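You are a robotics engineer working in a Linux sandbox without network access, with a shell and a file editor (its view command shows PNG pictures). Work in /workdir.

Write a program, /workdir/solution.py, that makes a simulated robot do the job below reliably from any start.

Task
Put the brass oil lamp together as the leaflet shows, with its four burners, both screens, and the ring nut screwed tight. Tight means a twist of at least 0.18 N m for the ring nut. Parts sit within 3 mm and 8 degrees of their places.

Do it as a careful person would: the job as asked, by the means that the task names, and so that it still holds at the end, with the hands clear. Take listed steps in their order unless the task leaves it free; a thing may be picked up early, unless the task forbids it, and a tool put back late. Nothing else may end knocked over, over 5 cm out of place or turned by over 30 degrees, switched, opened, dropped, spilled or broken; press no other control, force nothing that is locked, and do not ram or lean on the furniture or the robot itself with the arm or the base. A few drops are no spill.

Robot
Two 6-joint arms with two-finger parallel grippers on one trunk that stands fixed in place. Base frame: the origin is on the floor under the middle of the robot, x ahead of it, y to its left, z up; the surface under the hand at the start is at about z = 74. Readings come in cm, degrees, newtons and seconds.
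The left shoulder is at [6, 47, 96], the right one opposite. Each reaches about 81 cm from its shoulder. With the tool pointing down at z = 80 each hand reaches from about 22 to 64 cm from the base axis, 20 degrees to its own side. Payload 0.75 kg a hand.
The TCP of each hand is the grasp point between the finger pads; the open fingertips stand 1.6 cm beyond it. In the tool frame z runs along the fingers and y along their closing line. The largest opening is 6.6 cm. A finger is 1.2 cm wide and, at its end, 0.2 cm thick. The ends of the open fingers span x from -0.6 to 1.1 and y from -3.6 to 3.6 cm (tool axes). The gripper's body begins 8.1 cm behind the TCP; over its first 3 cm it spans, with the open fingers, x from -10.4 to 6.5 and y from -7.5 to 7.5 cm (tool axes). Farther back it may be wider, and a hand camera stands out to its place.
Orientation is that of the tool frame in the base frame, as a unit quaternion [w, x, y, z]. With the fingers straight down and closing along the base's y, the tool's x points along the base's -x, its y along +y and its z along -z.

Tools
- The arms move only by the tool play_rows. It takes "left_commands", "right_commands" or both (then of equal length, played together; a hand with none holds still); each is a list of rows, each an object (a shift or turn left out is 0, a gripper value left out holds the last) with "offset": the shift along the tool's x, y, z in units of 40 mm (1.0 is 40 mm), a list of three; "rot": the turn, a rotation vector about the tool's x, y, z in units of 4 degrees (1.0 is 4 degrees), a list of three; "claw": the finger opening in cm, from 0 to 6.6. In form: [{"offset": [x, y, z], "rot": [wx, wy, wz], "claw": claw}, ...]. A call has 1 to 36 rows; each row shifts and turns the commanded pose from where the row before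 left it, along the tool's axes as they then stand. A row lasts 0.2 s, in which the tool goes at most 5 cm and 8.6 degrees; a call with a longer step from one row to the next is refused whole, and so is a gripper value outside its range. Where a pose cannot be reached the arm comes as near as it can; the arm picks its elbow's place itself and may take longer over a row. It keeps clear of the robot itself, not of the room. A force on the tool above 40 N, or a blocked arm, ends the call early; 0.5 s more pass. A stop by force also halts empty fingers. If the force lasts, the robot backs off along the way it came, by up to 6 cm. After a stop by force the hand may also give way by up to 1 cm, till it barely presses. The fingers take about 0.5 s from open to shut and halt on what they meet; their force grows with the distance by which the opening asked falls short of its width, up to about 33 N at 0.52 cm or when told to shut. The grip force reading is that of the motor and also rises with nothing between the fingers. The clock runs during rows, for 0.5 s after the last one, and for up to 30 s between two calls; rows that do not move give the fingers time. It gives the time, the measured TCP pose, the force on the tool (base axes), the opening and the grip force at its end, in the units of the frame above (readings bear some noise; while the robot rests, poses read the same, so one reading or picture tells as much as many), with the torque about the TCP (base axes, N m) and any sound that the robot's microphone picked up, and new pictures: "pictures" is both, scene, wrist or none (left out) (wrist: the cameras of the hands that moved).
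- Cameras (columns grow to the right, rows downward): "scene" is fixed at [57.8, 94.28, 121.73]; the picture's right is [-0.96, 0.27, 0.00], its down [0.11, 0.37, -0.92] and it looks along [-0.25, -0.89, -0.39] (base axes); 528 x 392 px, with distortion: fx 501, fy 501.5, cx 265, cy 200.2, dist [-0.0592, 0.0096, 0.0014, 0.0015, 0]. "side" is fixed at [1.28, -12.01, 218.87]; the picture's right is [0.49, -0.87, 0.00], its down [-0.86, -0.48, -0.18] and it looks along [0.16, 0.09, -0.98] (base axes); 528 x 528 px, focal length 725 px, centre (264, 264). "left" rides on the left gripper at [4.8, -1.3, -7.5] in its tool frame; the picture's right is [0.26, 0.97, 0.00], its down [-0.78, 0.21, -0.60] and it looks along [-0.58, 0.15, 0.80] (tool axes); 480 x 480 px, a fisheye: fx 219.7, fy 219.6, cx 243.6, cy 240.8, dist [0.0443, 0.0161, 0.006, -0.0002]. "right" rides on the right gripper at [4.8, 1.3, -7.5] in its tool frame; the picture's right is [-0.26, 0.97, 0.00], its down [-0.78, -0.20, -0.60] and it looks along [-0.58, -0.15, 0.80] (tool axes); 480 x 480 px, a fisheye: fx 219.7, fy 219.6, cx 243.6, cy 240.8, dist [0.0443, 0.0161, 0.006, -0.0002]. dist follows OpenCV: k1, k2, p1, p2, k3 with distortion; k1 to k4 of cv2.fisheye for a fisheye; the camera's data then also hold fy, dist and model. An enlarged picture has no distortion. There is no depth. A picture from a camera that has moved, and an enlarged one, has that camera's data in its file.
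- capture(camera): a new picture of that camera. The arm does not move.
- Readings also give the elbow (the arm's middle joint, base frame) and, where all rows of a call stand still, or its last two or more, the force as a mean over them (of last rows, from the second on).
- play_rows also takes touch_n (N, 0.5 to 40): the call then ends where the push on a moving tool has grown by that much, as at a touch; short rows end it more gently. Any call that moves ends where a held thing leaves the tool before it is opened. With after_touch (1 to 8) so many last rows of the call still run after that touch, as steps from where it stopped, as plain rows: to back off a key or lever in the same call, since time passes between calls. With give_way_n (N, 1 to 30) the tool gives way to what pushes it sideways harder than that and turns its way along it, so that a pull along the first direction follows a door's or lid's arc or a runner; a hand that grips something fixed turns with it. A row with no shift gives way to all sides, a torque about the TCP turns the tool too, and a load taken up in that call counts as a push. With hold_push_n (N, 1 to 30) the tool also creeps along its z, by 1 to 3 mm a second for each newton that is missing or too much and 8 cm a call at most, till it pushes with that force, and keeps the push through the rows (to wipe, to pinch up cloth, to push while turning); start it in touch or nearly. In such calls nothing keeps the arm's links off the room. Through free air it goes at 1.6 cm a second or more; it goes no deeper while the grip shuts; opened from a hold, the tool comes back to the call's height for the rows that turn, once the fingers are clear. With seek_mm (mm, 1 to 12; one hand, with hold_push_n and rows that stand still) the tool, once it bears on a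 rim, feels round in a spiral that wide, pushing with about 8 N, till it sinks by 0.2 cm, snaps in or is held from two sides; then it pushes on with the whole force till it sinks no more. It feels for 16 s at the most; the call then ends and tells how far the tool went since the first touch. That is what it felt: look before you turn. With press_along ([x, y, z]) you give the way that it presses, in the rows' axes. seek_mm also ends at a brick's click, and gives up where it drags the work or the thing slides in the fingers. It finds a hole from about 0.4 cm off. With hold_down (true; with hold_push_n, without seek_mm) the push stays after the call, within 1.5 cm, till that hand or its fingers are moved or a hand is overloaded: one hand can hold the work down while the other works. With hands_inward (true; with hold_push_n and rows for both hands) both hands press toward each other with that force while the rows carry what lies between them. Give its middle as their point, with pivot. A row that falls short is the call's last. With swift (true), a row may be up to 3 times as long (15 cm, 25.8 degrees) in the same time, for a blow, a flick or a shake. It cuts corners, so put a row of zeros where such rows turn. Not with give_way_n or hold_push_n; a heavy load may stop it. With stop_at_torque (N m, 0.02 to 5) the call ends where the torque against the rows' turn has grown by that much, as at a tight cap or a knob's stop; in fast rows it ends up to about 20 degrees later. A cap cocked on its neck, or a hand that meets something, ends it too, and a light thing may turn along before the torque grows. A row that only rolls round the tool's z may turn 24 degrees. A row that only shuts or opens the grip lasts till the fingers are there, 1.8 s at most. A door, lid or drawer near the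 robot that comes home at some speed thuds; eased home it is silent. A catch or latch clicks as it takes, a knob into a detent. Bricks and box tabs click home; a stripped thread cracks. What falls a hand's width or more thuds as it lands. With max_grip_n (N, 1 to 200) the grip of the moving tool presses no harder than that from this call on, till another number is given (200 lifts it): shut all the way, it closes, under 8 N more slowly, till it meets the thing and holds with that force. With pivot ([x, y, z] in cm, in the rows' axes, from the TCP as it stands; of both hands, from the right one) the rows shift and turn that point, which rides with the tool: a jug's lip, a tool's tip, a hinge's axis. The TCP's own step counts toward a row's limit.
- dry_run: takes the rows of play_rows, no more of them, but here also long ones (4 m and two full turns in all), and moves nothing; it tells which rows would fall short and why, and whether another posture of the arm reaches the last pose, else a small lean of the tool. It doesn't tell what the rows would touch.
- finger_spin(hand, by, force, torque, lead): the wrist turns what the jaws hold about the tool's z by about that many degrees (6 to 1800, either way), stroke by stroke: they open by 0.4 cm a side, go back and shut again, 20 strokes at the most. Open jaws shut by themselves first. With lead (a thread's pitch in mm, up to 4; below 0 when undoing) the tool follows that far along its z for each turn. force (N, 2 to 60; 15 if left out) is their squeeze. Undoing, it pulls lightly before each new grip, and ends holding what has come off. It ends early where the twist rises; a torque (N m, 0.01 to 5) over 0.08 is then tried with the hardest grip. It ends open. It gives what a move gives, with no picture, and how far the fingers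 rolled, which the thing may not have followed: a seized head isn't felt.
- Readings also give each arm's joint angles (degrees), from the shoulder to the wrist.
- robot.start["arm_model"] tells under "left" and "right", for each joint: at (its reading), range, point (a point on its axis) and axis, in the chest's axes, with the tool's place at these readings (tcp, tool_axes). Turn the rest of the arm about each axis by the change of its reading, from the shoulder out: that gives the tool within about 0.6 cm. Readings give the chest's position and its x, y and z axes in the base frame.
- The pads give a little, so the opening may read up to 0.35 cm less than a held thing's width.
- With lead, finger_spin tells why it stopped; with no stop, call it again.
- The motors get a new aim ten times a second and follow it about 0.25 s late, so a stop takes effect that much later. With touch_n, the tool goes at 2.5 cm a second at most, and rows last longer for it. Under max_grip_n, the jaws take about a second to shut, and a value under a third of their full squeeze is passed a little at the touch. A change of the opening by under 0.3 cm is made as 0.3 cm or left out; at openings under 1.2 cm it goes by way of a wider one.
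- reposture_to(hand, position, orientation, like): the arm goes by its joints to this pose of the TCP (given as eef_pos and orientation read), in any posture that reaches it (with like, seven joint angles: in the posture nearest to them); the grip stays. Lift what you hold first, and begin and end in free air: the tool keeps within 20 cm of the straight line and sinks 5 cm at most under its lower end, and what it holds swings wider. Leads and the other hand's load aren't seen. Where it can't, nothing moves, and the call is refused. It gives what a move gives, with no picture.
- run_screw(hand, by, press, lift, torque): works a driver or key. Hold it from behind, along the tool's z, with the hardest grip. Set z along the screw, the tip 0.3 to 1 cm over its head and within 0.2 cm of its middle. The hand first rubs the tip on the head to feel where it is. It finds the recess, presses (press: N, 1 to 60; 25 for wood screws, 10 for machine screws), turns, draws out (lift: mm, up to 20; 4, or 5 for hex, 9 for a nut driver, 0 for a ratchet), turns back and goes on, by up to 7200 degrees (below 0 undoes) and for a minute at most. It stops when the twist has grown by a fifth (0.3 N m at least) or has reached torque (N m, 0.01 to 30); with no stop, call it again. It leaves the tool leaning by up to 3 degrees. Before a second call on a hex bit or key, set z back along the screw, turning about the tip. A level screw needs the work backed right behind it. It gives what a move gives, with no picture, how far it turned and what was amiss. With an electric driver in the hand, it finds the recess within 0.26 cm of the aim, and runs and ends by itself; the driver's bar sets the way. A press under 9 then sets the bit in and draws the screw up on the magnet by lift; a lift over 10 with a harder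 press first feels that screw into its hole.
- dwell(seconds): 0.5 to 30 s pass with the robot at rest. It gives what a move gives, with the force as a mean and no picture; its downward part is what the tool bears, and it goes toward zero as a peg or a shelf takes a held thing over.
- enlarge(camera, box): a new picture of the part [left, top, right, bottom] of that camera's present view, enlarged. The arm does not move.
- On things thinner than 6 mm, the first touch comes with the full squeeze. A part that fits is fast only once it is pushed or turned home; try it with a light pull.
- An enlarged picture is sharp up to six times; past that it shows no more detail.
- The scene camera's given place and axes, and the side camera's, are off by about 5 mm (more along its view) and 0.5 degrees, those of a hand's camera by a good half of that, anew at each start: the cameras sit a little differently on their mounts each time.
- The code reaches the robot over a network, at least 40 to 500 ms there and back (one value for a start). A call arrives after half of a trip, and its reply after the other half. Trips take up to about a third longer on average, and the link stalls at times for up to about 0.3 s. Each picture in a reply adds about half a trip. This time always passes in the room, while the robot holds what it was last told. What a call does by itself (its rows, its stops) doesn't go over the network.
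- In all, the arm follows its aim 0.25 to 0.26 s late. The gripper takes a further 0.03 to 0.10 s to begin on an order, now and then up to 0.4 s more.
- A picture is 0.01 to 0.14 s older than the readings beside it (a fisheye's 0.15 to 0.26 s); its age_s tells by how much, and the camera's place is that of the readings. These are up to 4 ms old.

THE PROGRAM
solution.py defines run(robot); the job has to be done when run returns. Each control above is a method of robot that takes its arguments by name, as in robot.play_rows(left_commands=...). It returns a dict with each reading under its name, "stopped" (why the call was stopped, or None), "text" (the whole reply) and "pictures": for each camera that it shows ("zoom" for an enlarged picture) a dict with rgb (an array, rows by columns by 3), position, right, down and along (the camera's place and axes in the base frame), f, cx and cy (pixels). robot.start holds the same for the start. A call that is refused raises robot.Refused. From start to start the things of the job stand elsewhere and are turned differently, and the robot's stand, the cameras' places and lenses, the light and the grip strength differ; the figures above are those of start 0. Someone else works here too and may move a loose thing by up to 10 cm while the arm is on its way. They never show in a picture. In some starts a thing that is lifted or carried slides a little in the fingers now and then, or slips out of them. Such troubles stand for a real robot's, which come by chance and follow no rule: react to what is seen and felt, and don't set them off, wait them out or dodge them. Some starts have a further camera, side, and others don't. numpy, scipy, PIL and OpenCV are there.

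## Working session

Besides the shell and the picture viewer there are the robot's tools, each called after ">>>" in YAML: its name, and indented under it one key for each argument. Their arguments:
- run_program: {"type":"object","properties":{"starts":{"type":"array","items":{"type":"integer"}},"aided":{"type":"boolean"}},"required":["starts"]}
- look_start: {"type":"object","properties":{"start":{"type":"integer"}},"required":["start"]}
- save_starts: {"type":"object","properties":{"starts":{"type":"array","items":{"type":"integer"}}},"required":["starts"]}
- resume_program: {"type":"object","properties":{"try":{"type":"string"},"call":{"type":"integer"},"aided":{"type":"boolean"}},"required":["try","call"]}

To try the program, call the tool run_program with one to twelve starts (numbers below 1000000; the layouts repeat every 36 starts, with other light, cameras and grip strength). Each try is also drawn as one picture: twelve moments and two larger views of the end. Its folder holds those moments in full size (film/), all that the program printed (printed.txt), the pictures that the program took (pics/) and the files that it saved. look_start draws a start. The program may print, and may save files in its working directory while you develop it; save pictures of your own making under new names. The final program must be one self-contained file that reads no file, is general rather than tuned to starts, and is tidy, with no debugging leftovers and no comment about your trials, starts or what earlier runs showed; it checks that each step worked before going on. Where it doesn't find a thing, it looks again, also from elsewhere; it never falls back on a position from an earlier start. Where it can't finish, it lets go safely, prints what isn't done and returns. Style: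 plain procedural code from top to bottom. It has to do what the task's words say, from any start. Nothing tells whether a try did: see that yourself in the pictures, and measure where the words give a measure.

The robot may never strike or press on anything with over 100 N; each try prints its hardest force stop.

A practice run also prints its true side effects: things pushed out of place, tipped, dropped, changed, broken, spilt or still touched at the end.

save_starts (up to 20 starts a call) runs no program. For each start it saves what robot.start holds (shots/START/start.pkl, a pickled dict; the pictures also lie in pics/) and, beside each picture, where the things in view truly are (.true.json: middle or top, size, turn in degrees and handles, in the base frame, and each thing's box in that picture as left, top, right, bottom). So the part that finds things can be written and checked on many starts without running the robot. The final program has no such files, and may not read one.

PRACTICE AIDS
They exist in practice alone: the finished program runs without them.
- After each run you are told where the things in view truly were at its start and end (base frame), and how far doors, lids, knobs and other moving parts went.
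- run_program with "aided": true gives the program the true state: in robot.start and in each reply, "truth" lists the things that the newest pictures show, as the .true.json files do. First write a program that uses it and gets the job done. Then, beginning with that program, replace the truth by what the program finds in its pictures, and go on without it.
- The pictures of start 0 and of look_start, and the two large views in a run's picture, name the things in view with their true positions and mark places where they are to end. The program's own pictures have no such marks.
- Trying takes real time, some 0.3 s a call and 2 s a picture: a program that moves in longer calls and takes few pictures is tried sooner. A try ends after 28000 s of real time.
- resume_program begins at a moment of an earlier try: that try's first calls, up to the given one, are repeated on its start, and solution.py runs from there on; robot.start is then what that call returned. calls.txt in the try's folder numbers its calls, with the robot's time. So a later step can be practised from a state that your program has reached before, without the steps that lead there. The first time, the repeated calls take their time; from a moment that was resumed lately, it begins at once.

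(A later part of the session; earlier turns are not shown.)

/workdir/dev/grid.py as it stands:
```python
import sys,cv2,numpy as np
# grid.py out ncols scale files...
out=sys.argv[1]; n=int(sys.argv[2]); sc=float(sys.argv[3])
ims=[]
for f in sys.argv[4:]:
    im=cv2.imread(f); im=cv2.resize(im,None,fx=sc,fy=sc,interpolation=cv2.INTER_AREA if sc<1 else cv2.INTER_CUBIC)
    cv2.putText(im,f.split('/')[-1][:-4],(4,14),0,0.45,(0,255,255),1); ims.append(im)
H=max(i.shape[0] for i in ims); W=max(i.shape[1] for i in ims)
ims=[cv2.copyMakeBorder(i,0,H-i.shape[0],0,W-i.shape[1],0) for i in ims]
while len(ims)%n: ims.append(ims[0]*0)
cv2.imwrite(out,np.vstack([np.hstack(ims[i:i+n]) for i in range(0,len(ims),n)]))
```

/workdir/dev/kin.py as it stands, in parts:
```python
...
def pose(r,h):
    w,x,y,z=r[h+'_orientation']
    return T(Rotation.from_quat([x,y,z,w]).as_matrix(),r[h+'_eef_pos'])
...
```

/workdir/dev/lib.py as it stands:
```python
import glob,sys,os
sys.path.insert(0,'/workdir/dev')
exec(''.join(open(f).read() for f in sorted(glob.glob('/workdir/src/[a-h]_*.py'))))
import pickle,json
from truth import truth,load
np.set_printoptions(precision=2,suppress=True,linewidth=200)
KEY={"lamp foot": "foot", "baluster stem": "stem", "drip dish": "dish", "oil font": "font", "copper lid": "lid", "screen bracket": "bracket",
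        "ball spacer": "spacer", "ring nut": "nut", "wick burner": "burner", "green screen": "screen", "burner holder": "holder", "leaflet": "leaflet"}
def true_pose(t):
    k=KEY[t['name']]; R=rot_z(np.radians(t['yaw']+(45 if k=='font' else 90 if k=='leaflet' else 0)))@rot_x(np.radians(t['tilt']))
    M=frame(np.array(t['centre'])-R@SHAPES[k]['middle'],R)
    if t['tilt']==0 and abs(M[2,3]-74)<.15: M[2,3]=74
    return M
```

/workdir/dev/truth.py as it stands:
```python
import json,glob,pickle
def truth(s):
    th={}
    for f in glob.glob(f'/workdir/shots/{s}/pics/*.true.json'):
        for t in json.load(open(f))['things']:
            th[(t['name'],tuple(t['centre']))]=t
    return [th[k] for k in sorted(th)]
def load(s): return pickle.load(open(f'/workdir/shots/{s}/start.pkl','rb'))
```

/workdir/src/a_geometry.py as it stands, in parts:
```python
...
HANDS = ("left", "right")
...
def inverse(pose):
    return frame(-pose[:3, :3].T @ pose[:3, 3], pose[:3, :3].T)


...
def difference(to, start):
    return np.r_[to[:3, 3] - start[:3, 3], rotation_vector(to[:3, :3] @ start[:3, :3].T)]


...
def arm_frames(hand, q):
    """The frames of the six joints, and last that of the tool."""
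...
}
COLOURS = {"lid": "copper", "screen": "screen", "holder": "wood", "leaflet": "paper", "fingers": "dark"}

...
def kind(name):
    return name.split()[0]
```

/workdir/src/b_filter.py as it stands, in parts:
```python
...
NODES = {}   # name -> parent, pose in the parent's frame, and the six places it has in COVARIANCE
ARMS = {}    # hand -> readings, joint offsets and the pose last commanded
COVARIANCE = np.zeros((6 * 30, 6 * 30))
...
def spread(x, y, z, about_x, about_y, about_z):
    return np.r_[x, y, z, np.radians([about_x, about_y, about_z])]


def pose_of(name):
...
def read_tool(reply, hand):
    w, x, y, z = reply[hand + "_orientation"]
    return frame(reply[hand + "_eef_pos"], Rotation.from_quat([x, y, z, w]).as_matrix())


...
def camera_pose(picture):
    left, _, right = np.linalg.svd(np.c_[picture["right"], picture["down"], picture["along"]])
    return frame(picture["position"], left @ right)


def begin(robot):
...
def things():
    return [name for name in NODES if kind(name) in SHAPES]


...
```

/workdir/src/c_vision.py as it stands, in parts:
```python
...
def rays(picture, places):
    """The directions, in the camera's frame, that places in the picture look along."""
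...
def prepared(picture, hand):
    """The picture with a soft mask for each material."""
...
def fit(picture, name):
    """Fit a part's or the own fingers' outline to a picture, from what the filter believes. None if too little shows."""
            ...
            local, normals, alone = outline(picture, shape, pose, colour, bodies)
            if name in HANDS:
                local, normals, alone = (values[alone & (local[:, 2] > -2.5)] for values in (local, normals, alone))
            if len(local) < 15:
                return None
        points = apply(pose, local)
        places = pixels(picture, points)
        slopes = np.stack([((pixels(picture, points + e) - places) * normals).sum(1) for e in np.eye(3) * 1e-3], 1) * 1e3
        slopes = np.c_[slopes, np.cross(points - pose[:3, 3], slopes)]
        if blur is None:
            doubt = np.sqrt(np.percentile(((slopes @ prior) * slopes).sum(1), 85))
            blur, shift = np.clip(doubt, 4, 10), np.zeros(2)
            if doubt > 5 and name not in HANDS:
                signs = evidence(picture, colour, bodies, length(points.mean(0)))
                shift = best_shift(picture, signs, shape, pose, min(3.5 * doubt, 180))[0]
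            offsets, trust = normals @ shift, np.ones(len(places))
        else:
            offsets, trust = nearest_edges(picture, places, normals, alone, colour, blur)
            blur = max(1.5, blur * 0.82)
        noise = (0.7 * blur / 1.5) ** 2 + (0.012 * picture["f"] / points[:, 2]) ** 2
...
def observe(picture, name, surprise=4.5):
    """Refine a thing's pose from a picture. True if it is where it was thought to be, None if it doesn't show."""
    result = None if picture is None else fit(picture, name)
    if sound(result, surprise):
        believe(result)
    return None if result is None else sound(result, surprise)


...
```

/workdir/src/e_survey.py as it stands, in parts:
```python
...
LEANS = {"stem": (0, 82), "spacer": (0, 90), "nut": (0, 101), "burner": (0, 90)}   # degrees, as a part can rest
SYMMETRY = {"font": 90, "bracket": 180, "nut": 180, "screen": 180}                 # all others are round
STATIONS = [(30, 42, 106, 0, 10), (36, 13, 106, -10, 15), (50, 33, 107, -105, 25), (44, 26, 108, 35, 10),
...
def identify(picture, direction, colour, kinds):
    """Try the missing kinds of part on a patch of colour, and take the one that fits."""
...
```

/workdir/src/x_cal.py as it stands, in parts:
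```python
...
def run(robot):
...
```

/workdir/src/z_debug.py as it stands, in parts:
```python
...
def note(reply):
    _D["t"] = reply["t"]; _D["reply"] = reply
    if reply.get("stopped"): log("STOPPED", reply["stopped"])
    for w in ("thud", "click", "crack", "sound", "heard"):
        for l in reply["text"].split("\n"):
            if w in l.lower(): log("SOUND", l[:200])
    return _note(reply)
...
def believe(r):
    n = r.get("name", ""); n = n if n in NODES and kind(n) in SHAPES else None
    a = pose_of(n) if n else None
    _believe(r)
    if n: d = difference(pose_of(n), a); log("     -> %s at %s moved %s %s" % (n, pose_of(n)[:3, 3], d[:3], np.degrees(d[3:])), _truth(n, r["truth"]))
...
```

```bash
cd /workdir/dev; cat > k1.py <<'E'
from lib import *
def data(s,hand,run='016'):
    D=[d for d in pickle.load(open(f'/workdir/runs/{run}_start{s}/cal.pkl','rb')) if d[0]==hand]
    return [d for d in D if d[5]>=3], D[-1][6]
def grav(hand,q):
    points, axes, tool = arm_frames(hand, q)
    e,h=(np.cross(p - points, axes)[:, 2] / 30 for p in (points[2], points[4] + 7 * tool[:3, 2]))
    return h+e*(0,.75,0,0,0,0)
def solve(hand,D,mount,feat):
    A=[];b=[];W=[]
    for _,q,sense,cam,C,good,*r in D:
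        P,ax,T=arm_frames(hand,q); c0=T@mount; d=difference(cam,c0)
        J=np.c_[np.cross(ax,c0[:3,3]-P),ax].T
        Jm=np.kron(np.eye(2),T[:3,:3])
        A.append(np.c_[np.concatenate([J*f for f in feat(hand,q,sense)],1),Jm]); b.append(d); W.append(np.linalg.cholesky(np.linalg.inv(C+np.diag(spread(.06,.06,.06,.1,.1,.1)**2))).T)
    n=A[0].shape[1]; pr=np.diag(np.r_[np.full(n-6,1/0.07),1/spread(.05,.05,.05,.3,.3,.3)])
    x=np.linalg.lstsq(np.r_[np.concatenate([w@a for w,a in zip(W,A)]),pr],np.r_[np.concatenate([w@y for w,y in zip(W,b)]),np.zeros(n)],rcond=None)[0]
    R=np.array([y-a@x for a,y in zip(A,b)]); chi=np.array([w@r for w,r in zip(W,R)])
    return x,R*np.r_[1,1,1,[57.3]*3],chi
M={'const':lambda h,q,s:[np.ones(6)],'+sense':lambda h,q,s:[np.ones(6),s],'+grav':lambda h,q,s:[np.ones(6),grav(h,q)],'+both':lambda h,q,s:[np.ones(6),s,grav(h,q)]}
if __name__=='__main__':
  for s in (1,2,8):
    for hand in HANDS:
        D,m=data(s,hand); print(s,hand,len(D),'sd',np.median([np.sqrt(np.diag(d[4])) for d in D],0)*np.r_[1,1,1,[57.3]*3])
        for k,f in M.items():
            x,R,chi=solve(hand,D,m,f); print('  %-7s chi %.2f'%(k,chi.std()),R.std(0),np.degrees(x[:-6]) if k in('const','+both') else '')
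E
python k1.py
```

```text
1 left 24 sd [0.09 0.08 0.08 0.12 0.16 0.09]
  const   chi 0.98 [0.08 0.11 0.13 0.13 0.14 0.07] [-0.24 -0.38  0.74 -0.47 -1.79  1.79]
  +sense  chi 0.91 [0.07 0.11 0.12 0.13 0.14 0.06] 
  +grav   chi 0.89 [0.08 0.12 0.09 0.14 0.16 0.07] 
  +both   chi 0.82 [0.07 0.11 0.1  0.14 0.16 0.07] [-0.21 -0.85  1.79 -0.48 -1.75  1.77  0.05  0.03  0.02  0.05 -0.05  0.04 -0.    0.2  -1.02  0.55  0.5   0.  ]
1 right 24 sd [0.08 0.07 0.07 0.12 0.14 0.08]
  const   chi 1.37 [0.13 0.14 0.11 0.19 0.22 0.13] [ 2.09 -0.42  0.28 -4.   -2.26  4.78]
  +sense  chi 1.32 [0.13 0.14 0.11 0.19 0.21 0.12] 
  +grav   chi 1.28 [0.12 0.14 0.09 0.2  0.22 0.1 ] 
  +both   chi 1.24 [0.12 0.14 0.09 0.2  0.21 0.1 ] [ 2.08 -0.68  1.05 -3.96 -2.26  4.79 -0.01  0.01  0.    0.06 -0.04  0.08 -0.    0.09 -0.71  1.91  0.82  0.  ]
2 left 24 sd [0.09 0.09 0.07 0.14 0.14 0.09]
  const   chi 0.66 [0.07 0.07 0.09 0.12 0.12 0.07] [ 0.45 -0.35  0.48 -1.36 -0.62  5.01]
  +sense  chi 0.59 [0.07 0.07 0.08 0.11 0.11 0.07] 
  +grav   chi 0.61 [0.07 0.07 0.07 0.11 0.13 0.07] 
  +both   chi 0.56 [0.07 0.07 0.07 0.1  0.12 0.07] [ 0.46 -0.6   0.67 -1.36 -0.6   4.99  0.02  0.02  0.06  0.01  0.02  0.02  0.    0.1  -0.17  0.39  0.52 -0.  ]
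2 right 22 sd [0.08 0.08 0.08 0.13 0.13 0.09]
  const   chi 0.90 [0.08 0.09 0.1  0.11 0.16 0.1 ] [-0.22  0.47 -0.54  0.04  1.09  3.25]
  +sense  chi 0.84 [0.07 0.09 0.1  0.11 0.14 0.1 ] 
  +grav   chi 0.81 [0.08 0.09 0.09 0.12 0.15 0.1 ] 
  +both   chi 0.79 [0.08 0.09 0.09 0.12 0.14 0.1 ] [-0.21  0.75 -0.64 -0.    1.12  3.26  0.    0.02  0.04  0.02 -0.01 -0.02 -0.   -0.12  0.   -0.82  0.15  0.  ]
8 left 23 sd [0.08 0.07 0.07 0.13 0.17 0.08]
  const   chi 0.84 [0.1  0.08 0.09 0.19 0.17 0.07] [-1.22  0.34 -0.14  2.48 -0.7   0.83]
  +sense  chi 0.82 [0.1  0.08 0.1  0.19 0.17 0.06] 
  +grav   chi 0.80 [0.1  0.09 0.08 0.19 0.17 0.07] 
  +both   chi 0.79 [0.1  0.09 0.08 0.19 0.17 0.07] [-1.22  0.12  0.44  2.47 -0.67  0.82  0.01  0.01  0.02  0.   -0.01  0.03  0.    0.1  -0.59  0.85  0.5   0.  ]
8 right 23 sd [0.08 0.06 0.07 0.13 0.16 0.08]
  const   chi 0.75 [0.06 0.08 0.05 0.16 0.11 0.08] [-0.36  0.13 -0.27  0.61  0.55 -3.45]
  +sense  chi 0.72 [0.05 0.07 0.06 0.15 0.11 0.08] 
  +grav   chi 0.70 [0.06 0.08 0.04 0.14 0.14 0.08] 
  +both   chi 0.67 [0.06 0.07 0.04 0.14 0.14 0.08] [-0.38  0.49 -0.18  0.63  0.61 -3.45  0.02  0.02  0.04 -0.02  0.03 -0.01  0.   -0.13 -0.19 -0.37 -0.06  0.  ]
```

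```bash
cd /workdir; sed -n '1,/STATE survey/p' runs/015_start2/log.txt | awk '$1<57' | grep -v "BAD\|none\|jaws" | cut -c1-130 | head -64; ls runs/015_start2/pics | head -5
```

```text
   1.9   move left call 1 [ 36.53  20.32 106.85] az -34 tilt 0 miss [-0.01  0.07  0.85] 1.2 F [-4.2, 3.5, -6.4] w 6.6
   4.7   move left call 2 [ 30.08  42.01 106.14] az -5 tilt 10 miss [0.08 0.01 0.14] 1.0 F [7.8, -2.4, 6.0] w 6.6
   6.8   fit f001 pic 1 left left: e0.82 f0.86 s1.1 n216
   8.5   fit f002 pic 2 left left: e0.85 f0.96 s0.7 n191
   9.8   move right call 8 [ 27.62  -9.02 107.69] az -117 tilt 1 miss [ 0.03 -0.02  0.02] 0.1 F [2.6, 5.8, -0.9] w 6.6
  13.5   move right call 9 [ 30.04 -42.05 106.23] az 6 tilt 10 miss [ 0.04 -0.05  0.23] 1.1 F [7.8, 3.5, 5.2] w 6.6
  15.4   fit f003 pic 3 right right: e0.83 f0.92 s1.7 n218
  16.9   fit f004 pic 4 right right: e0.77 f0.90 s0.5 n192
  16.9 > search
  18.4   move left call 15 [ 30.04  42.04 105.96] az -1 tilt 10 miss [ 0.04  0.04 -0.04] 0.2 F [-4.9, 2.2, -4.7] w 6.6
  18.4 > scan left
  18.4   fit f005 pic 6 left dish guess: e0.84 f1.00 s0.9 n457
  18.4   fit f006 pic 7 left foot guess: e0.80 f0.99 s1.4 n171
  18.4   fit f007 pic 7 left spacer guess: e0.64 f0.99 s0.9 n37
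  18.4   fit f008 pic 7 left spacer guess: e0.62 f0.99 s1.0 n38
  18.4   fit f009 pic 8 left burner guess: e0.50 f0.93 s1.4 n89
  18.4   fit f010 pic 8 left burner guess: e0.52 f0.99 s1.3 n93
  18.4   fit f012 pic 9 left stem guess: e0.71 f0.97 s0.4 n113
  18.4   fit f013 pic 9 left stem guess: e0.61 f0.94 s2.1 n117
  18.4   fit f014 pic 9 left burner guess: e0.60 f1.00 s0.6 n28
  18.4   fit f015 pic 10 left burner guess: e0.77 f0.71 s0.4 n86
  18.4   fit f016 pic 10 left burner guess: e0.59 f0.76 s2.6 n86
  18.4   fit f017 pic 11 left burner guess: e0.69 f0.89 s0.7 n57
  18.4   fit f018 pic 11 left burner guess: e0.75 f0.73 s0.4 n55
  18.4   fit f019 pic 12 left lid guess: e0.77 f0.83 s0.3 n135
  28.2   move right call 24 [ 29.98 -42.   105.96] az 0 tilt 10 miss [-0.02  0.   -0.04] 0.1 F [-2.0, -1.3, 0.5] w 6.6
  28.2 > scan right
  28.2   fit f020 pic 14 right nut guess: e0.62 f1.00 s1.0 n159
  28.2   fit f023 pic 15 right spacer guess: e0.77 f0.99 s0.7 n107
  28.2   fit f024 pic 15 right spacer guess: e0.52 f0.85 s1.9 n102
  28.2   fit f026 pic 17 right burner guess: e0.66 f0.87 s1.0 n61
  28.2   fit f027 pic 17 right burner guess: e0.73 f0.76 s0.4 n56
  28.2   fit f028 pic 19 right screen guess: e0.70 f0.88 s0.4 n124
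  38.7   move left call 33 [ 35.93  12.99 105.8 ] az -10 tilt 15 miss [-0.07 -0.01 -0.19] 0.2 F [-7.4, 9.6, -3.5] w 6.6
  38.7 > scan left
  38.7   fit f029 pic 22 left foot: e0.69 f0.90 s4.4 n430
  38.7      -> foot at [40.98 12.14 74.  ] moved [-0.09  1.56  0.  ] [-0.01  0.01 -0.01] 
  38.7   fit f032 pic 25 left stem: e0.76 f0.97 s1.4 n229
  38.7      -> stem at [53.05  7.39 74.  ] moved [ 0.07 -0.15 -0.  ] [ 0.01 -0.01  0.  ] 
  38.7   fit f033 pic 26 left lid: e0.79 f0.84 s1.0 n93
  38.7      -> lid at [60.57 43.91 74.  ] moved [0.07 0.02 0.  ] [ 0.   -0.01 -0.  ] 
  38.7   fit f034 pic 27 left burner 1: e0.75 f0.69 s1.5 n88
  38.7      -> burner 1 at [45.72 28.17 74.  ] moved [-0.02  0.03 -0.  ] [ 0.01 -0.   -0.  ] 
  38.7   fit f035 pic 28 left burner 2: e0.69 f0.67 s1.1 n106
  38.7      -> burner 2 at [52.12 12.77 74.  ] moved [ 0.02 -0.06 -0.  ] [ 0.   -0.01 -0.  ] 
  38.7   fit f036 pic 29 left font guess: e0.79 f0.98 s0.7 n296
  38.7   fit f037 pic 30 left bracket guess: e0.82 f0.98 s1.0 n294
  38.7   fit f039 pic 35 left burner guess: e0.54 f0.71 s0.5 n104
  38.7   fit f040 pic 36 left burner guess: e0.68 f0.86 s0.9 n73
  38.7   fit f041 pic 36 left burner guess: e0.75 f0.73 s0.5 n71
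  38.7   fit f042 pic 38 left screen guess: e0.70 f0.90 s1.1 n186
  38.7   fit f043 pic 39 left screen guess: e0.71 f0.90 s1.1 n221
  53.2   move left call 53 [ 30.12  41.92 106.17] az -0 tilt 10 miss [ 0.17 -0.06  0.14] 0.1 F [8.3, -3.0, 3.3] w 6.6
  56.6   move right call 54 [ 35.96 -13.05 105.95] az 11 tilt 15 miss [-0.04 -0.05 -0.04] 0.2 F [-8.1, -10.6, -4.6] w 6.6
  56.6 > scan right
  56.6   fit f045 pic 42 right foot: e0.80 f0.95 s2.9 n181
  56.6      -> foot at [37.41 10.26 74.01] moved [-3.69 -1.84 -0.  ] [ 0.01 -0.01 -0.01] 
  56.6   fit f047 pic 44 right bracket: e0.72 f0.91 s4.1 n246
  56.6      -> bracket at [ 49.8  -23.33  74.  ] moved [-4.18 -1.95  0.  ] [-0.   -0.   -2.07] 
  56.6   fit f049 pic 46 right screen 1: e0.74 f0.89 s2.8 n210
  56.6      -> screen 1 at [ 42.02 -10.01  74.6 ] moved [-3.17 -2.02 -0.  ] [ 1.36  0.32 -1.84] 
  56.6   fit f051 pic 48 right screen 2: e0.72 f0.75 s2.6 n202
  56.6      -> screen 2 at [42.12 -4.02 74.6 ] moved [-2.68 -2.01 -0.  ] [ 1.28 -0.33 -2.11] 
  56.6   fit f053 pic 50 right stem: e0.76 f0.97 s2.5 n224
000_left.json
000_left.png
000_right.json
000_right.png
000_scene.json
```

```bash
cd /workdir/runs/015_start2; python ../../dev/grid.py ../../dev/g.png 3 1 f006* f029* f044* 2>&1 | tail -1; ls f044*
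```

```text
f044_foot.jpg
```

View /workdir/dev/g.png

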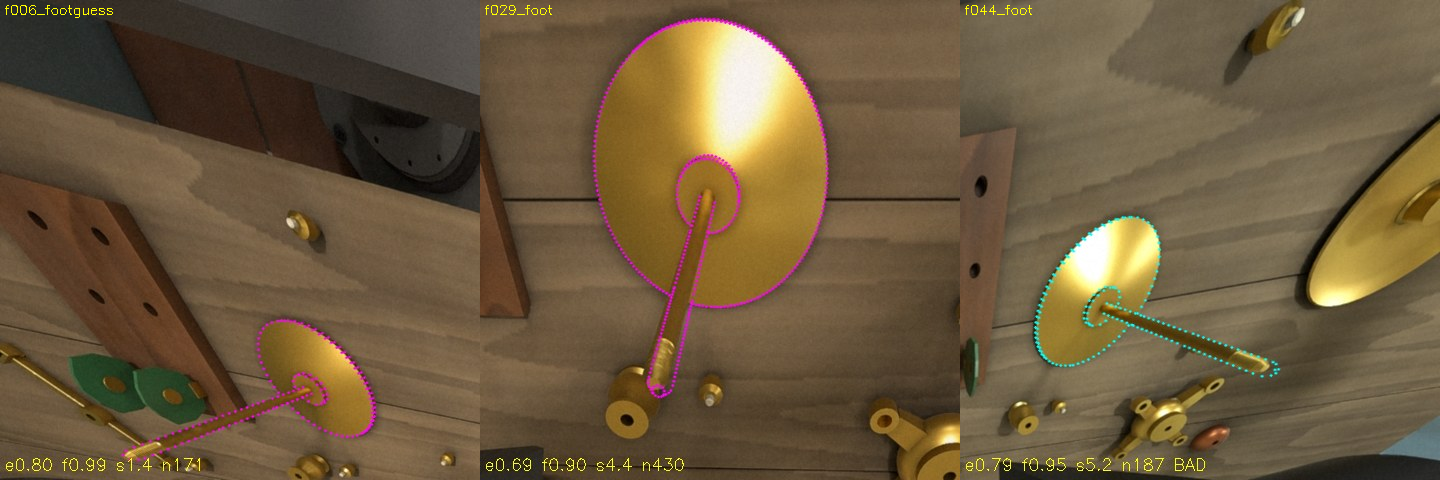

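```bash
cd /workdir/dev; ls ../runs/015_start2/pics | sed -n 7,16p | tr '\n' ' '; cat ../runs/015_start2/pics/*_zoom.json 2>/dev/null | head -c 500; echo; cat > replay.py <<'E'
from lib import *
import glob
class Fake:
    """Plays back the pictures of a run; an enlargement is the recorded one, from the same place, that lies nearest."""
    def __init__(s,run):
        s.pics=[]; n=int(run.split('start')[1]); s.start=load(n)
        for f in sorted(glob.glob(f'/workdir/runs/{run}/pics/*.json')):
            if 'true' in f or os.path.basename(f).startswith('000'): continue
            d=json.load(open(f)); d['file']=f[:-4]+'png'; s.pics.append(d)
        s.mount={h:inverse(read_tool(s.start,h))@camera_pose(s.start['pictures'][h]) for h in HANDS}; s.r=dict(s.start)
    def pic(s,i):
        d=dict(s.pics[i-1]); d['rgb']=cv2.imread(d['file'])[...,::-1].copy(); return d
    def goto(s,i,hand):
        p=s.pic(i); T=camera_pose(p)@inverse(s.mount[hand]); x,y,z,w=Rotation.from_matrix(T[:3,:3]).as_quat()
        s.r[hand+'_eef_pos']=T[:3,3]; s.r[hand+'_orientation']=[w,x,y,z]; note(s.r); return prepared(p,hand)
E
cat > k2.py <<'E'
from replay import *
r=Fake('015_start2'); begin(r); TR={}
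for t in truth(2): TR.setdefault(KEY[t['name']],[]).append(true_pose(t))
def show(tag):
    sd=np.sqrt(np.diag(COVARIANCE)); print(tag,'off',np.degrees(ARMS['left']['offsets']),'sd',np.degrees(sd[NODES['joints left']['index']]))
    print('    ',' '.join('%s %s'%(n,min((pose_of(n)[:3,3]-M[:3,3] for M in TR[kind(n)]),key=length)[:2]) for n in things()))
r.r['left_gripper_width']=2.0; print(observe(r.goto(1,'left'),'left')); r.r['left_gripper_width']=6.6; print(observe(r.goto(2,'left'),'left'))
print(NODES['camera left']['pose'][:3,3])
for i,k in ((6,'dish'),(7,'foot'),(9,'stem'),(10,'burner'),(11,'burner'),(12,'lid')):
    p=r.goto(i,'left'); identify(p,rays(p,(240,240))[0] if k!='foot' else rays(p,(310,380))[0],COLOURS.get(k,'brass'),[k]); show(k)
p=r.goto(22,'left'); f=fit(p,'foot'); print(f['surprise'],f['edges'])
E
python k2.py
```

```text
000_side.json 000_side.png 006_zoom.json 006_zoom.png 008_zoom.json 008_zoom.png 014_zoom.json 014_zoom.png 016_zoom.json 016_zoom.png {"position": [23.99, 40.82, 112.53], "right": [-0.2528, 0.9656, -0.0604], "down": [0.6527, 0.2164, 0.726], "along": [0.7141, 0.1441, -0.6851], "f": 343.7, "cx": 241.2, "cy": 271.8, "age_s": 0.231}{"position": [24.0, 40.81, 112.48], "right": [-0.253, 0.9657, -0.0593], "down": [0.6544, 0.216, 0.7246], "along": [0.7126, 0.1446, -0.6866], "f": 347.4, "cx": 253.0, "cy": 258.1, "age_s": 0.233}{"position": [23.93, -40.96, 112.67], "right": [0.2509, 0.966, 0.0633], "down": [0.6563, -0.2178, 0.7224], "al
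True
True
[ 4.92 -1.12 -7.19]
dish off [ 0.07 -0.23 -0.42 -0.75  0.94 -0.53] sd [1.11 0.99 0.75 0.65 0.93 1.25]
     dish [-0.26  0.39]
foot off [ 0.04 -0.21 -0.31 -0.62  0.37 -0.21] sd [1.11 0.98 0.74 0.44 0.77 1.21]
     dish [0.15 0.39] foot [2.75 0.58]
stem off [ 0.06 -0.21 -0.31 -0.64  0.38 -0.31] sd [1.1  0.98 0.74 0.43 0.75 1.2 ]
     dish [0.14 0.39] foot [2.8  0.58] stem [3.26 1.72]
burner off [ 0.05 -0.22 -0.35 -0.63  0.47 -0.29] sd [1.1  0.97 0.73 0.43 0.74 1.2 ]
     dish [0.11 0.4 ] foot [2.76 0.59] stem [3.22 1.74] burner 1 [1.34 1.27]
burner off [ 0.05 -0.23 -0.37 -0.64  0.51 -0.3 ] sd [1.1  0.97 0.73 0.42 0.74 1.2 ]
     dish [0.09 0.4 ] foot [2.75 0.58] stem [3.21 1.73] burner 1 [1.33 1.26] burner 2 [2.66 1.74]
lid off [ 0.05 -0.23 -0.38 -0.64  0.54 -0.3 ] sd [1.1  0.97 0.73 0.42 0.72 1.2 ]
     dish [0.07 0.4 ] foot [2.73 0.58] stem [3.19 1.73] burner 1 [1.31 1.26] burner 2 [2.64 1.74] lid [-0.01  2.66]
4.475988692669694 0.8190136326743894
```

```bash
cd /workdir/src; python - <<'E'
def sub(f,a,b,n=1):
    s=open(f).read(); assert a in s,(f,a); open(f,'w').write(s.replace(a,b,n))
sub('c_vision.py','''        slopes = np.c_[slopes, np.cross(points - pose[:3, 3], slopes)]
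''','''        slopes = np.c_[slopes, np.cross(points - pose[:3, 3], slopes)]
        if kind(name) in ROUND:
            slopes[:, 3:] -= np.outer(slopes[:, 3:] @ start[:3, 2], start[:3, 2])
''')
sub('a_geometry.py','COLOURS = {','ROUND = ("foot", "stem", "dish", "lid", "spacer", "burner")\nCOLOURS = {')
sub('e_survey.py','''   # all others are round''','')
E
sed -i 's/"screen": 180}  *$/"screen": 180}/' e_survey.py; cd ../dev; cat >> k2.py <<'E'
believe(f); show('foot2')
E
python k2.py; cd ../runs/015_start0; python ../../dev/grid.py ../../dev/g.png 3 1 f217* f218* f219*
```

```text
True
True
[ 4.92 -1.12 -7.19]
dish off [ 0.01 -0.23 -0.43 -0.79  0.94 -0.16] sd [1.19 0.99 0.75 0.75 0.91 2.93]
     dish [-0.28  0.33]
foot off [ 0.   -0.21 -0.34 -0.62  0.46  0.06] sd [1.18 0.98 0.74 0.61 0.78 2.81]
     dish [0.09 0.39] foot [2.52 0.56]
stem off [ 0.01 -0.22 -0.35 -0.65  0.47  0.02] sd [1.16 0.98 0.74 0.58 0.76 2.66]
     dish [0.08 0.37] foot [2.54 0.53] stem [2.95 1.61]
burner off [ 0.01 -0.23 -0.38 -0.64  0.55  0.02] sd [1.15 0.97 0.73 0.57 0.75 2.63]
     dish [0.05 0.39] foot [2.52 0.54] stem [2.92 1.63] burner 1 [1.2  1.18]
burner off [ 0.01 -0.24 -0.4  -0.65  0.6  -0.  ] sd [1.14 0.97 0.73 0.56 0.74 2.54]
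     dish [0.04 0.38] foot [2.51 0.54] stem [2.92 1.62] burner 1 [1.19 1.18] burner 2 [2.42 1.63]
lid off [ 0.01 -0.24 -0.4  -0.65  0.61 -0.02] sd [1.13 0.97 0.73 0.55 0.73 2.48]
     dish [0.03 0.38] foot [2.51 0.54] stem [2.92 1.63] burner 1 [1.18 1.18] burner 2 [2.41 1.64] lid [-0.04  2.5 ]
2.3991969830688333 0.8208861907436502
foot2 off [ 0.49  0.32 -0.63 -1.37  0.    5.12] sd [1.1  0.52 0.58 0.31 0.48 0.69]
     dish [ 0.24 -0.1 ] foot [ 0.27 -0.38] stem [ 0.27 -0.25] burner 1 [ 0.26 -0.14] burner 2 [ 0.21 -0.18] lid [ 0.34 -0.07]
```

View /workdir/dev/g.png

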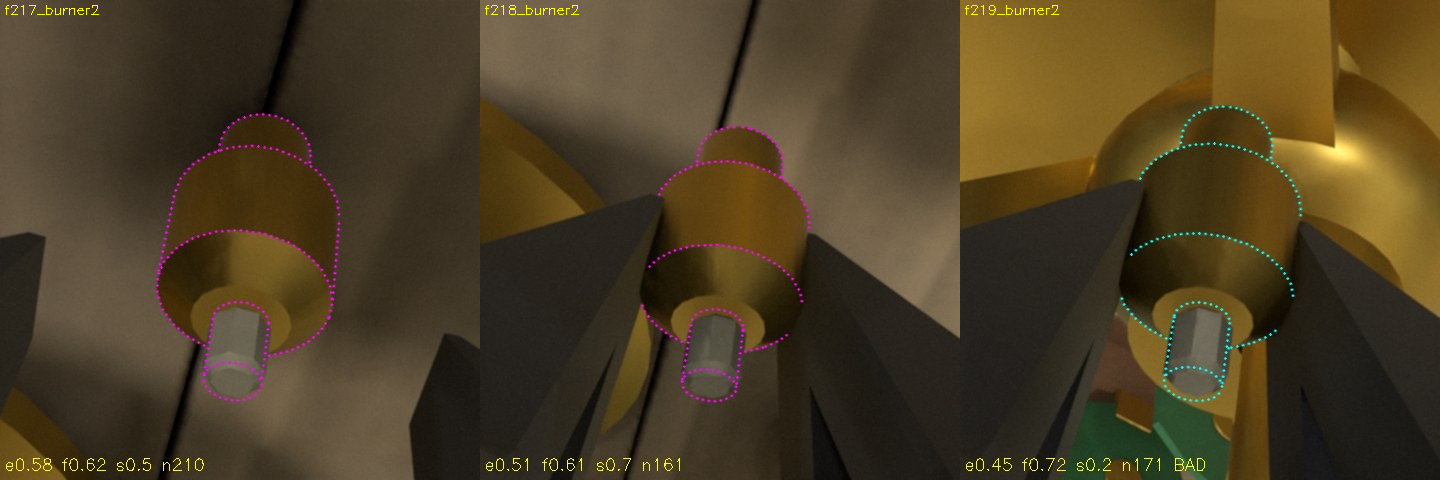

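```bash
cd /workdir; sed -n '/STATE foot/,/offsets/p' runs/015_start3/log.txt | grep "place\| off \|down\|let_go\|jaws.*-> .* 3[0-9]" | cut -c1-110 | awk '/ off [0-9]/ && $3!="0.35" {next} {print}' | sed 's/\([0-9]\.[0-9][0-9]\)[0-9]*/\1/g; s/  */ /g' | head -90
```

```text
 236.6 > place right stem
 255.3 off 0.35 [0.02 0.01 0.11] [ 0.26 -0. 0.02] [[True, True], [True, True]]
 257.7 down 18.00 [0.05 0.03 0.04] [-0.3, -3.0, 1.2]
 257.7 off [ 0.03 -0.01 0.06] [-0.27 0.11 -0.01]
 261.5 down 13.52 [-0.03 -0.01 -0. ] [-0.9, -1.7, 1.3]
 261.5 off [-0.03 -0.04 -0.14] [-0.32 0.66 -0.01]
 265.4 down 9.05 [-0.07 0.05 0.12] [0.9, 3.0, 1.9]
 265.4 off [-0.05 0.01 0.12] [-0.05 0.23 0.12]
 269.2 down 4.57 [-0.04 -0.03 0.04] [-2.9, -13.7, 3.0]
 269.2 off [ 0.01 -0.06 -0.01] [-0.41 0. 0.34]
 272.9 down 0.1 [-0.05 0.03 0.11] [-2.3, -9.5, 2.0]
 272.9 off [-0.02 0.05 0.1 ] [0.08 0.09 0.43]
 272.9 > let_go right stem
 301.2 > place left dish
 320.2 off 0.35 [ 0.01 -0.11 0.04] [-0.19 -0.19 0.18] [[None, True], [True, True]]
 325.3 off 0.35 [-0.01 0.04 -0.16] [0.26 0.31 0.79] [[None, True], [True, True]]
 327.6 down 13.50 [0.19 0.12 0.37] [2.4, -0.2, 4.3]
 327.6 off [0.27 0.11 0.35] [ 1. -0.69 0.34]
 331.3 down 9.03 [0.3 0.13 0.29] [3.3, 0.5, 2.0]
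 331.3 off [-0.01 0.07 0.29] [-0.23 -0.54 1.03]
 335.3 down 4.56 [0.01 0.09 0.21] [0.3, 0.3, 2.8]
 335.3 off [ 0.03 -0.01 0.21] [-0.35 0.05 -0.1 ]
 339.2 down 0.1 [-0.03 0.04 0.16] [-0.3, 1.6, 2.3]
 339.2 off [-0.05 0. 0.19] [-0.49 0.06 -0.24]
 339.2 > let_go left dish
 373.5 > place left font
 391.8 off 0.35 [-0.02 -0. -0.01] [ 0.17 0.05 -0.24] [[False, True], [True, True]]
 394.4 down 11.10 [-0.07 -0.03 0.06] [0.8, -0.2, 2.1]
 394.4 off [-0.04 -0.02 0.1 ] [ 0.02 -0.17 -0.3 ]
 398.2 down 7.43 [0. 0.01 0.02] [0.4, -2.0, 0.9]
 398.2 off [0. 0.01 0.02] [ 0.04 -0.2 -0.19]
 401.9 down 3.76 [-0.03 0.02 0.06] [0.7, -1.6, 1.0]
 401.9 off [-0.02 0.03 0.07] [-0.14 -0.17 -0.11]
 405.8 down 0.1 [ 0.05 -0.06 0.13] [-3.9, 3.4, 4.3]
 405.8 off [ 0.04 -0.06 0.11] [-0.03 0.05 -0.1 ]
 405.8 > let_go left font
 430.2 > place right burner 1
 447.5 off 0.35 [0.13 0.01 0.17] [ 0.27 -0.06 0.04] [[True, True], [True, True]]
 453.3 off 0.35 [0.02 0.04 0.08] [ 0.1 -0.02 0.07] [[True, True], [True, True]]
 456.1 down 0.40 [-0.03 0.06 0.12] [0.7, 0.6, 4.5]
 456.1 off [-0.01 0.04 0.12] [ 0.26 -0.11 -0.02]
 458.4 down 0.1 [-0.01 0.01 -0.01] [-2.2, -2.7, 2.2]
 458.4 off [-0.02 0.03 -0.02] [0.12 0.06 0.13]
 458.4 > let_go right burner 1
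 483.8 > place right burner 2
 502.9 off 0.35 [0.05 0. 0.02] [-0.14 -0.19 -0.29] [[True, True], [True, True]]
 505.7 down 0.40 [-0.03 0. 0.02] [0.1, 2.5, 4.0]
 505.7 off [-0.03 -0.02 0.03] [ 0. 0.02 -0.09]
 508.1 down 0.1 [-0.04 -0.02 0.02] [0.4, 1.6, 4.1]
 508.1 off [-0.04 -0.01 0.04] [-0.17 0.14 -0.15]
 508.1 > let_go right burner 2
 538.4 > place left burner 3
 560.1 off 0.35 [-0.04 -0.08 -0.02] [-0.26 -0.11 -0.49] [[True, False], [True, True]]
 563.0 down 0.40 [-0.08 0.01 0.03] [1.5, 0.3, 3.4]
 563.0 off [-0.05 0.02 0.04] [ 0.01 0.03 -0.92]
 565.5 down 0.1 [-0.07 0.01 0.01] [1.4, 0.9, 3.7]
 565.5 off [-0.06 0.02 0.01] [ 0.3 0.18 -0.46]
 565.5 > let_go left burner 3
 596.1 > place left burner 4
 614.2 off 0.35 [-0.03 -0.01 0.03] [ 0.16 -0.27 0.13] [[True, True], [True, True]]
 616.9 down 0.40 [ 0. 0.01 -0.05] [0.4, -0.1, 3.6]
 616.9 off [-0.01 0.05 -0.07] [ 0.13 0.22 -0.01]
 619.1 down 0.1 [ 0.01 0.08 -0. ] [2.2, -1.4, 4.0]
 619.1 off [-0.01 0.06 0.02] [0.14 0.15 0.07]
 619.1 > let_go left burner 4
 646.0 > place left lid
 664.3 off 0.35 [ 0.02 -0.02 0.06] [ 0.3 -0. 0.05] [[True, True], [True, True]]
 666.9 down 6.90 [-0.06 -0.06 -0.02] [0.8, -0.7, 4.2]
 666.9 off [-0.03 -0.05 -0. ] [ 0.11 -0.19 -0.18]
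 670.2 down 3.50 [0.02 0.01 0.04] [0.2, -1.9, 3.6]
 670.2 off [ 0.02 -0. 0.02] [ 0.04 -0.06 -0.3 ]
 673.7 down 0.1 [0. 0.01 0.1 ] [0.4, -1.8, 5.3]
 673.7 off [0.04 0.01 0.08] [-0.14 -0.44 -0.04]
 673.7 > let_go left lid
 699.8 > place right bracket
 720.4 off 0.35 [-0.03 -0.03 -0.07] [ 0.2 -0.3 0.03] [[True, True], [True, True]]
 723.0 down 5.10 [0.01 0.04 0.02] [1.7, 2.1, 3.0]
 723.0 off [0. 0.04 0.02] [ 0.29 -0.38 0.11]
 726.2 down 2.6 [-0.01 0.07 0.03] [1.6, 1.8, 3.0]
 726.2 off [0.01 0.08 0.1 ] [ 0.29 -0.06 0.17]
 729.5 down 0.1 [0.07 0.06 0.1 ] [2.5, 2.8, 2.6]
 729.5 off [0.06 0.03 0.11] [ 0.22 -0.17 0.12]
 729.5 > let_go right bracket
 756.3 > place left spacer
 773.1 off 0.35 [ 0.03 -0.01 0.09] [-0.3 -0.09 0.02] [[True, True], [True, True]]
 775.8 down 3.60 [-0.08 -0.01 0.07] [0.5, -1.0, 3.6]
 775.8 off [-0.05 -0.02 0.07] [-0.14 0. -0.31]
 779.3 down 0.1 [ 0.03 -0.04 0.29] [1.5, -0.8, 11.3]
 779.3 off [ 0.06 -0.07 0.34] [-0.1 -0.02 -0.21]
 779.3 > let_go left spacer
```

```bash
cd /workdir/runs/015_start3; awk '$1>=272 && $1<=278' log.txt | cut -c1-120; tail -18 log.txt | cut -c1-120; grep -n "2\.[0-9]" /workdir/dev/models0.py | head -3 | cut -c1-200
```

```text
 272.9   move right call 189 [35.07  7.01 79.64] az -1 tilt 56 miss [-0.04  0.02  0.1 ] 0.2 F [-2.3, -9.5, 2.0] w 3.51
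 272.9 down 0.1 [-0.05  0.03  0.11] [-2.3, -9.5, 2.0]
 272.9   fit f118 pic 99 right foot: e0.49 f0.64 s3.7 n128 BAD
 272.9   fit f119 pic 99 right stem: e0.66 f0.84 s0.4 n211
 272.9      -> stem at [35.78  7.   76.62] moved [-0. -0.  0.] [ 0.02 -0.12 -0.04] 
 272.9   fit f120 pic 100 left foot: e0.81 f1.00 s3.2 n142
 272.9      -> foot at [35.84  6.96 74.01] moved [ 0.   -0.01  0.  ] [ 0.02  0.   -0.09] 
 272.9   fit f121 pic 100 left stem: e0.71 f0.96 s0.9 n187
 272.9      -> stem at [35.81  7.   76.61] moved [0.02 0.   0.01] [-0.02  0.17  0.15] 
 272.9 off [-0.02  0.05  0.1 ] [0.08 0.09 0.43]
 272.9 > let_go right stem
 275.8   jaws right 4.58 -> 4.59 0.1 [-1.5, -3.9, 0.6]
 277.8   move right call 193 [31.81  7.16 81.98] az -1 tilt 56 miss [0.04 0.05 0.1 ] 0.3 F [3.8, 14.5, -6.8] w 4.59
 277.8   fit f122 pic 101 left stem: e0.67 f0.95 s1.0 n218
 277.8      -> stem at [35.82  6.95 76.52] moved [-0.01 -0.    0.11] [-0.4   0.08  0.01] 
 277.8   fit f123 pic 102 right stem: e0.63 f0.77 s0.7 n301
 277.8      -> stem at [35.82  6.96 76.53] moved [-0.    0.01  0.01] [ 0.15 -0.05 -0.01] 
 277.8 STATE stem call 195
 277.8 > pick dish
 277.8 > grasp dish
 783.5 left offsets [-0.95  0.05  0.02  2.1  -1.46  1.62] sd [0.08 0.11 0.16 0.07 0.1  0.21] mount [ 4.65 -1.3  -6.92] [
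 783.5 right offsets [ 0.42  0.77 -0.8  -1.47  0.05  1.96] sd [0.07 0.12 0.19 0.07 0.12 0.22] mount [ 4.49  1.36 -7.18] 
 783.5 foot [35.92  7.05 74.01] yaw -8.2 tilt 0.1  
 783.5 lid [35.95  7.03 87.64] yaw -53.3 tilt 0.8  
 783.5 nut [ 46.09 -25.91  75.48] yaw 88.9 tilt 101.7  
 783.5 burner 1 [35.12  0.83 85.46] yaw 37.4 tilt 0.4  
 783.5 screen 1 [ 49.   -10.4   74.59] yaw 93.2 tilt 0.1  
 783.5 screen 2 [ 49.31 -16.43  74.6 ] yaw 93.2 tilt 0.1  
 783.5 dish [35.9   7.02 81.09] yaw 21.8 tilt 0.3  
 783.5 font [35.96  6.99 83.52] yaw -7.8 tilt 0.2  
 783.5 stem [35.91  7.05 76.53] yaw -7.8 tilt 0.1  
 783.5 spacer [35.94  7.01 91.21] yaw -8.4 tilt 0.2  
 783.5 burner 2 [29.82  7.82 85.54] yaw -38.0 tilt 0.2  
 783.5 burner 3 [36.81 13.14 85.53] yaw 6.5 tilt 0.1  
 783.5 burner 4 [42.11  6.15 85.46] yaw -67.7 tilt 0.1  
 783.5 bracket [35.96  7.02 89.51] yaw 126.9 tilt 0.4  
 783.5 leaflet [70.4  3.6 74. ] yaw 13.5 tilt 0.0  
 783.5 holder [ 43.43 -13.3   74.  ] yaw -90.0 tilt 0.0  
3:'stem':dict(r0=1.5,z0=.3,r1=1.1,z1=.65,r2=1.55,z2=1.2,r3=1.8,z3=1.9,r4=1.68,z4=2.7,r5=1.05,z5=3.9,r6=1.5,z6=4.2,H=4.5,h=.45),
4:'spacer':dict(r0=1.1,z0=.3,r1=.9,z1=.5,r2=1.4,z2=.95,z3=1.75,r4=.9,z4=2.25,r5=1.1,z5=2.4,H=2.7,h=.45),
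5:'lid':dict(r0=2.4,z0=.5,r1=2.2,z1=1.0,r2=1.6,z2=1.5,r3=.8,z3=1.75,H=1.8,h=.45),
```

View /workdir/runs/015_start3/film.png

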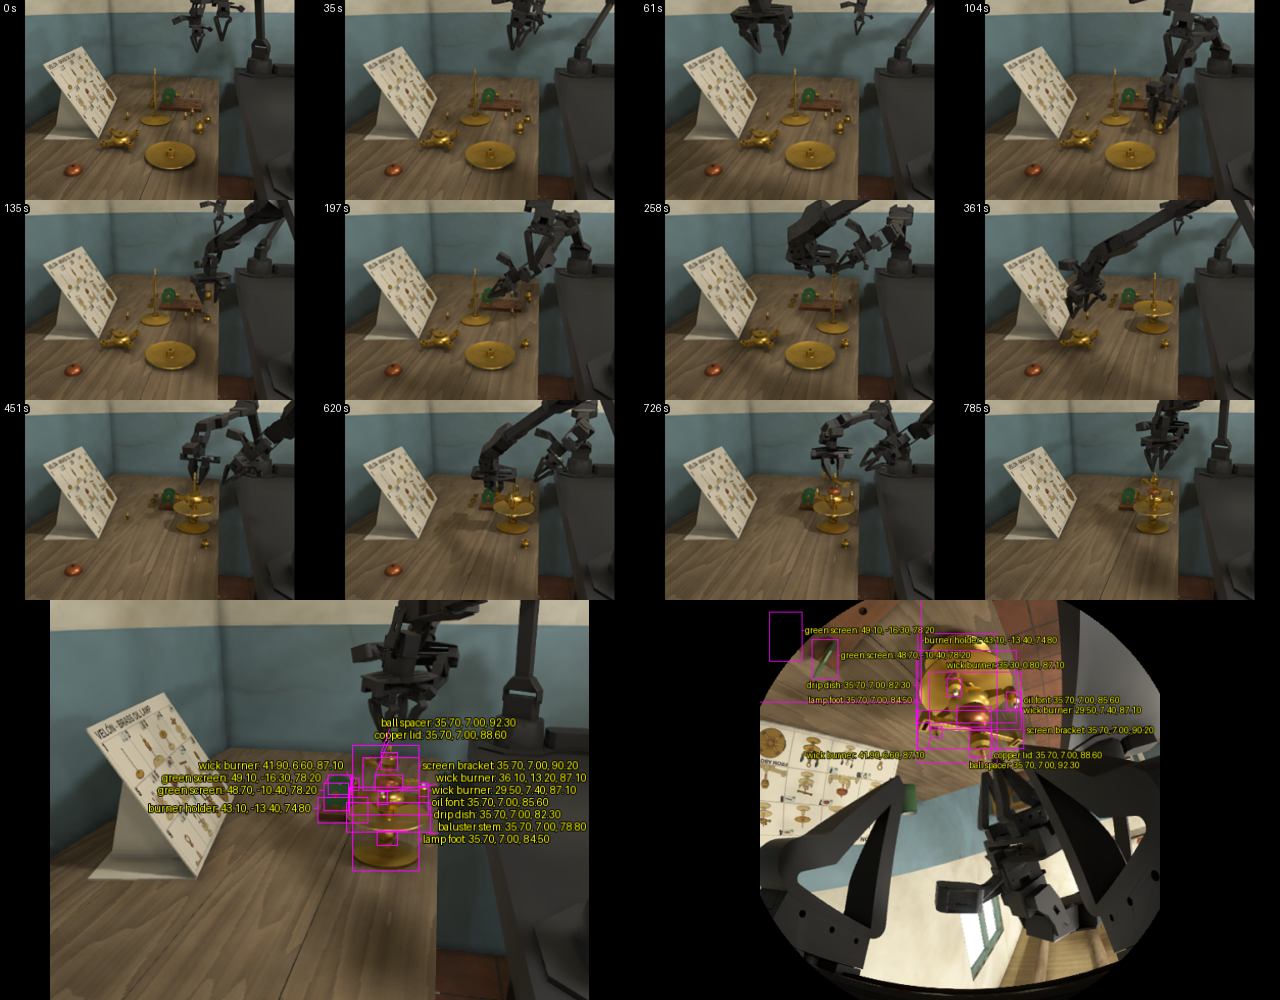

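```bash
cd /workdir/runs/015_start3; awk '$1>=250 && $1<=270' log.txt | grep "foot:" | cut -c1-80 | tr '\n' ';'; python - <<'E'
import cv2,glob,numpy as np
o=[]
for n in ('f116','f120'):
    im=cv2.imread(glob.glob(n+'*')[0]); o.append(cv2.resize(im,None,fx=1.5,fy=1.5))
cv2.imwrite('../../dev/g.png',np.hstack(o))
E
```

```text
 251.7   fit f090 pic 85 right foot: e0.74 f1.00 s0.6 n81; 251.7   fit f092 pic 86 left foot: e0.84 f0.91 s0.9 n106; 253.4   fit f094 pic 87 right foot: e0.77 f1.00 s0.7 n85; 253.4   fit f096 pic 88 left foot: e0.83 f0.92 s0.6 n110; 255.3   fit f098 pic 89 right foot: e0.78 f1.00 s0.6 n71; 255.3   fit f100 pic 90 left foot: e0.83 f0.92 s0.3 n114; 257.7   fit f102 pic 91 right foot: e0.84 f1.00 s0.6 n69; 257.7   fit f104 pic 92 left foot: e0.85 f0.97 s0.3 n91; 261.5   fit f106 pic 93 right foot: e0.81 f0.99 s0.4 n93; 261.5   fit f108 pic 94 left foot: e0.77 f0.91 s0.6 n109; 265.4   fit f110 pic 95 right foot: e0.85 f1.00 s0.6 n117; 265.4   fit f112 pic 96 left foot: e0.83 f0.99 s0.6 n96; 269.2   fit f114 pic 97 right foot: e0.74 f0.78 s0.3 n215; 269.2   fit f116 pic 98 left foot: e0.77 f1.00 s3.5 n181;
```

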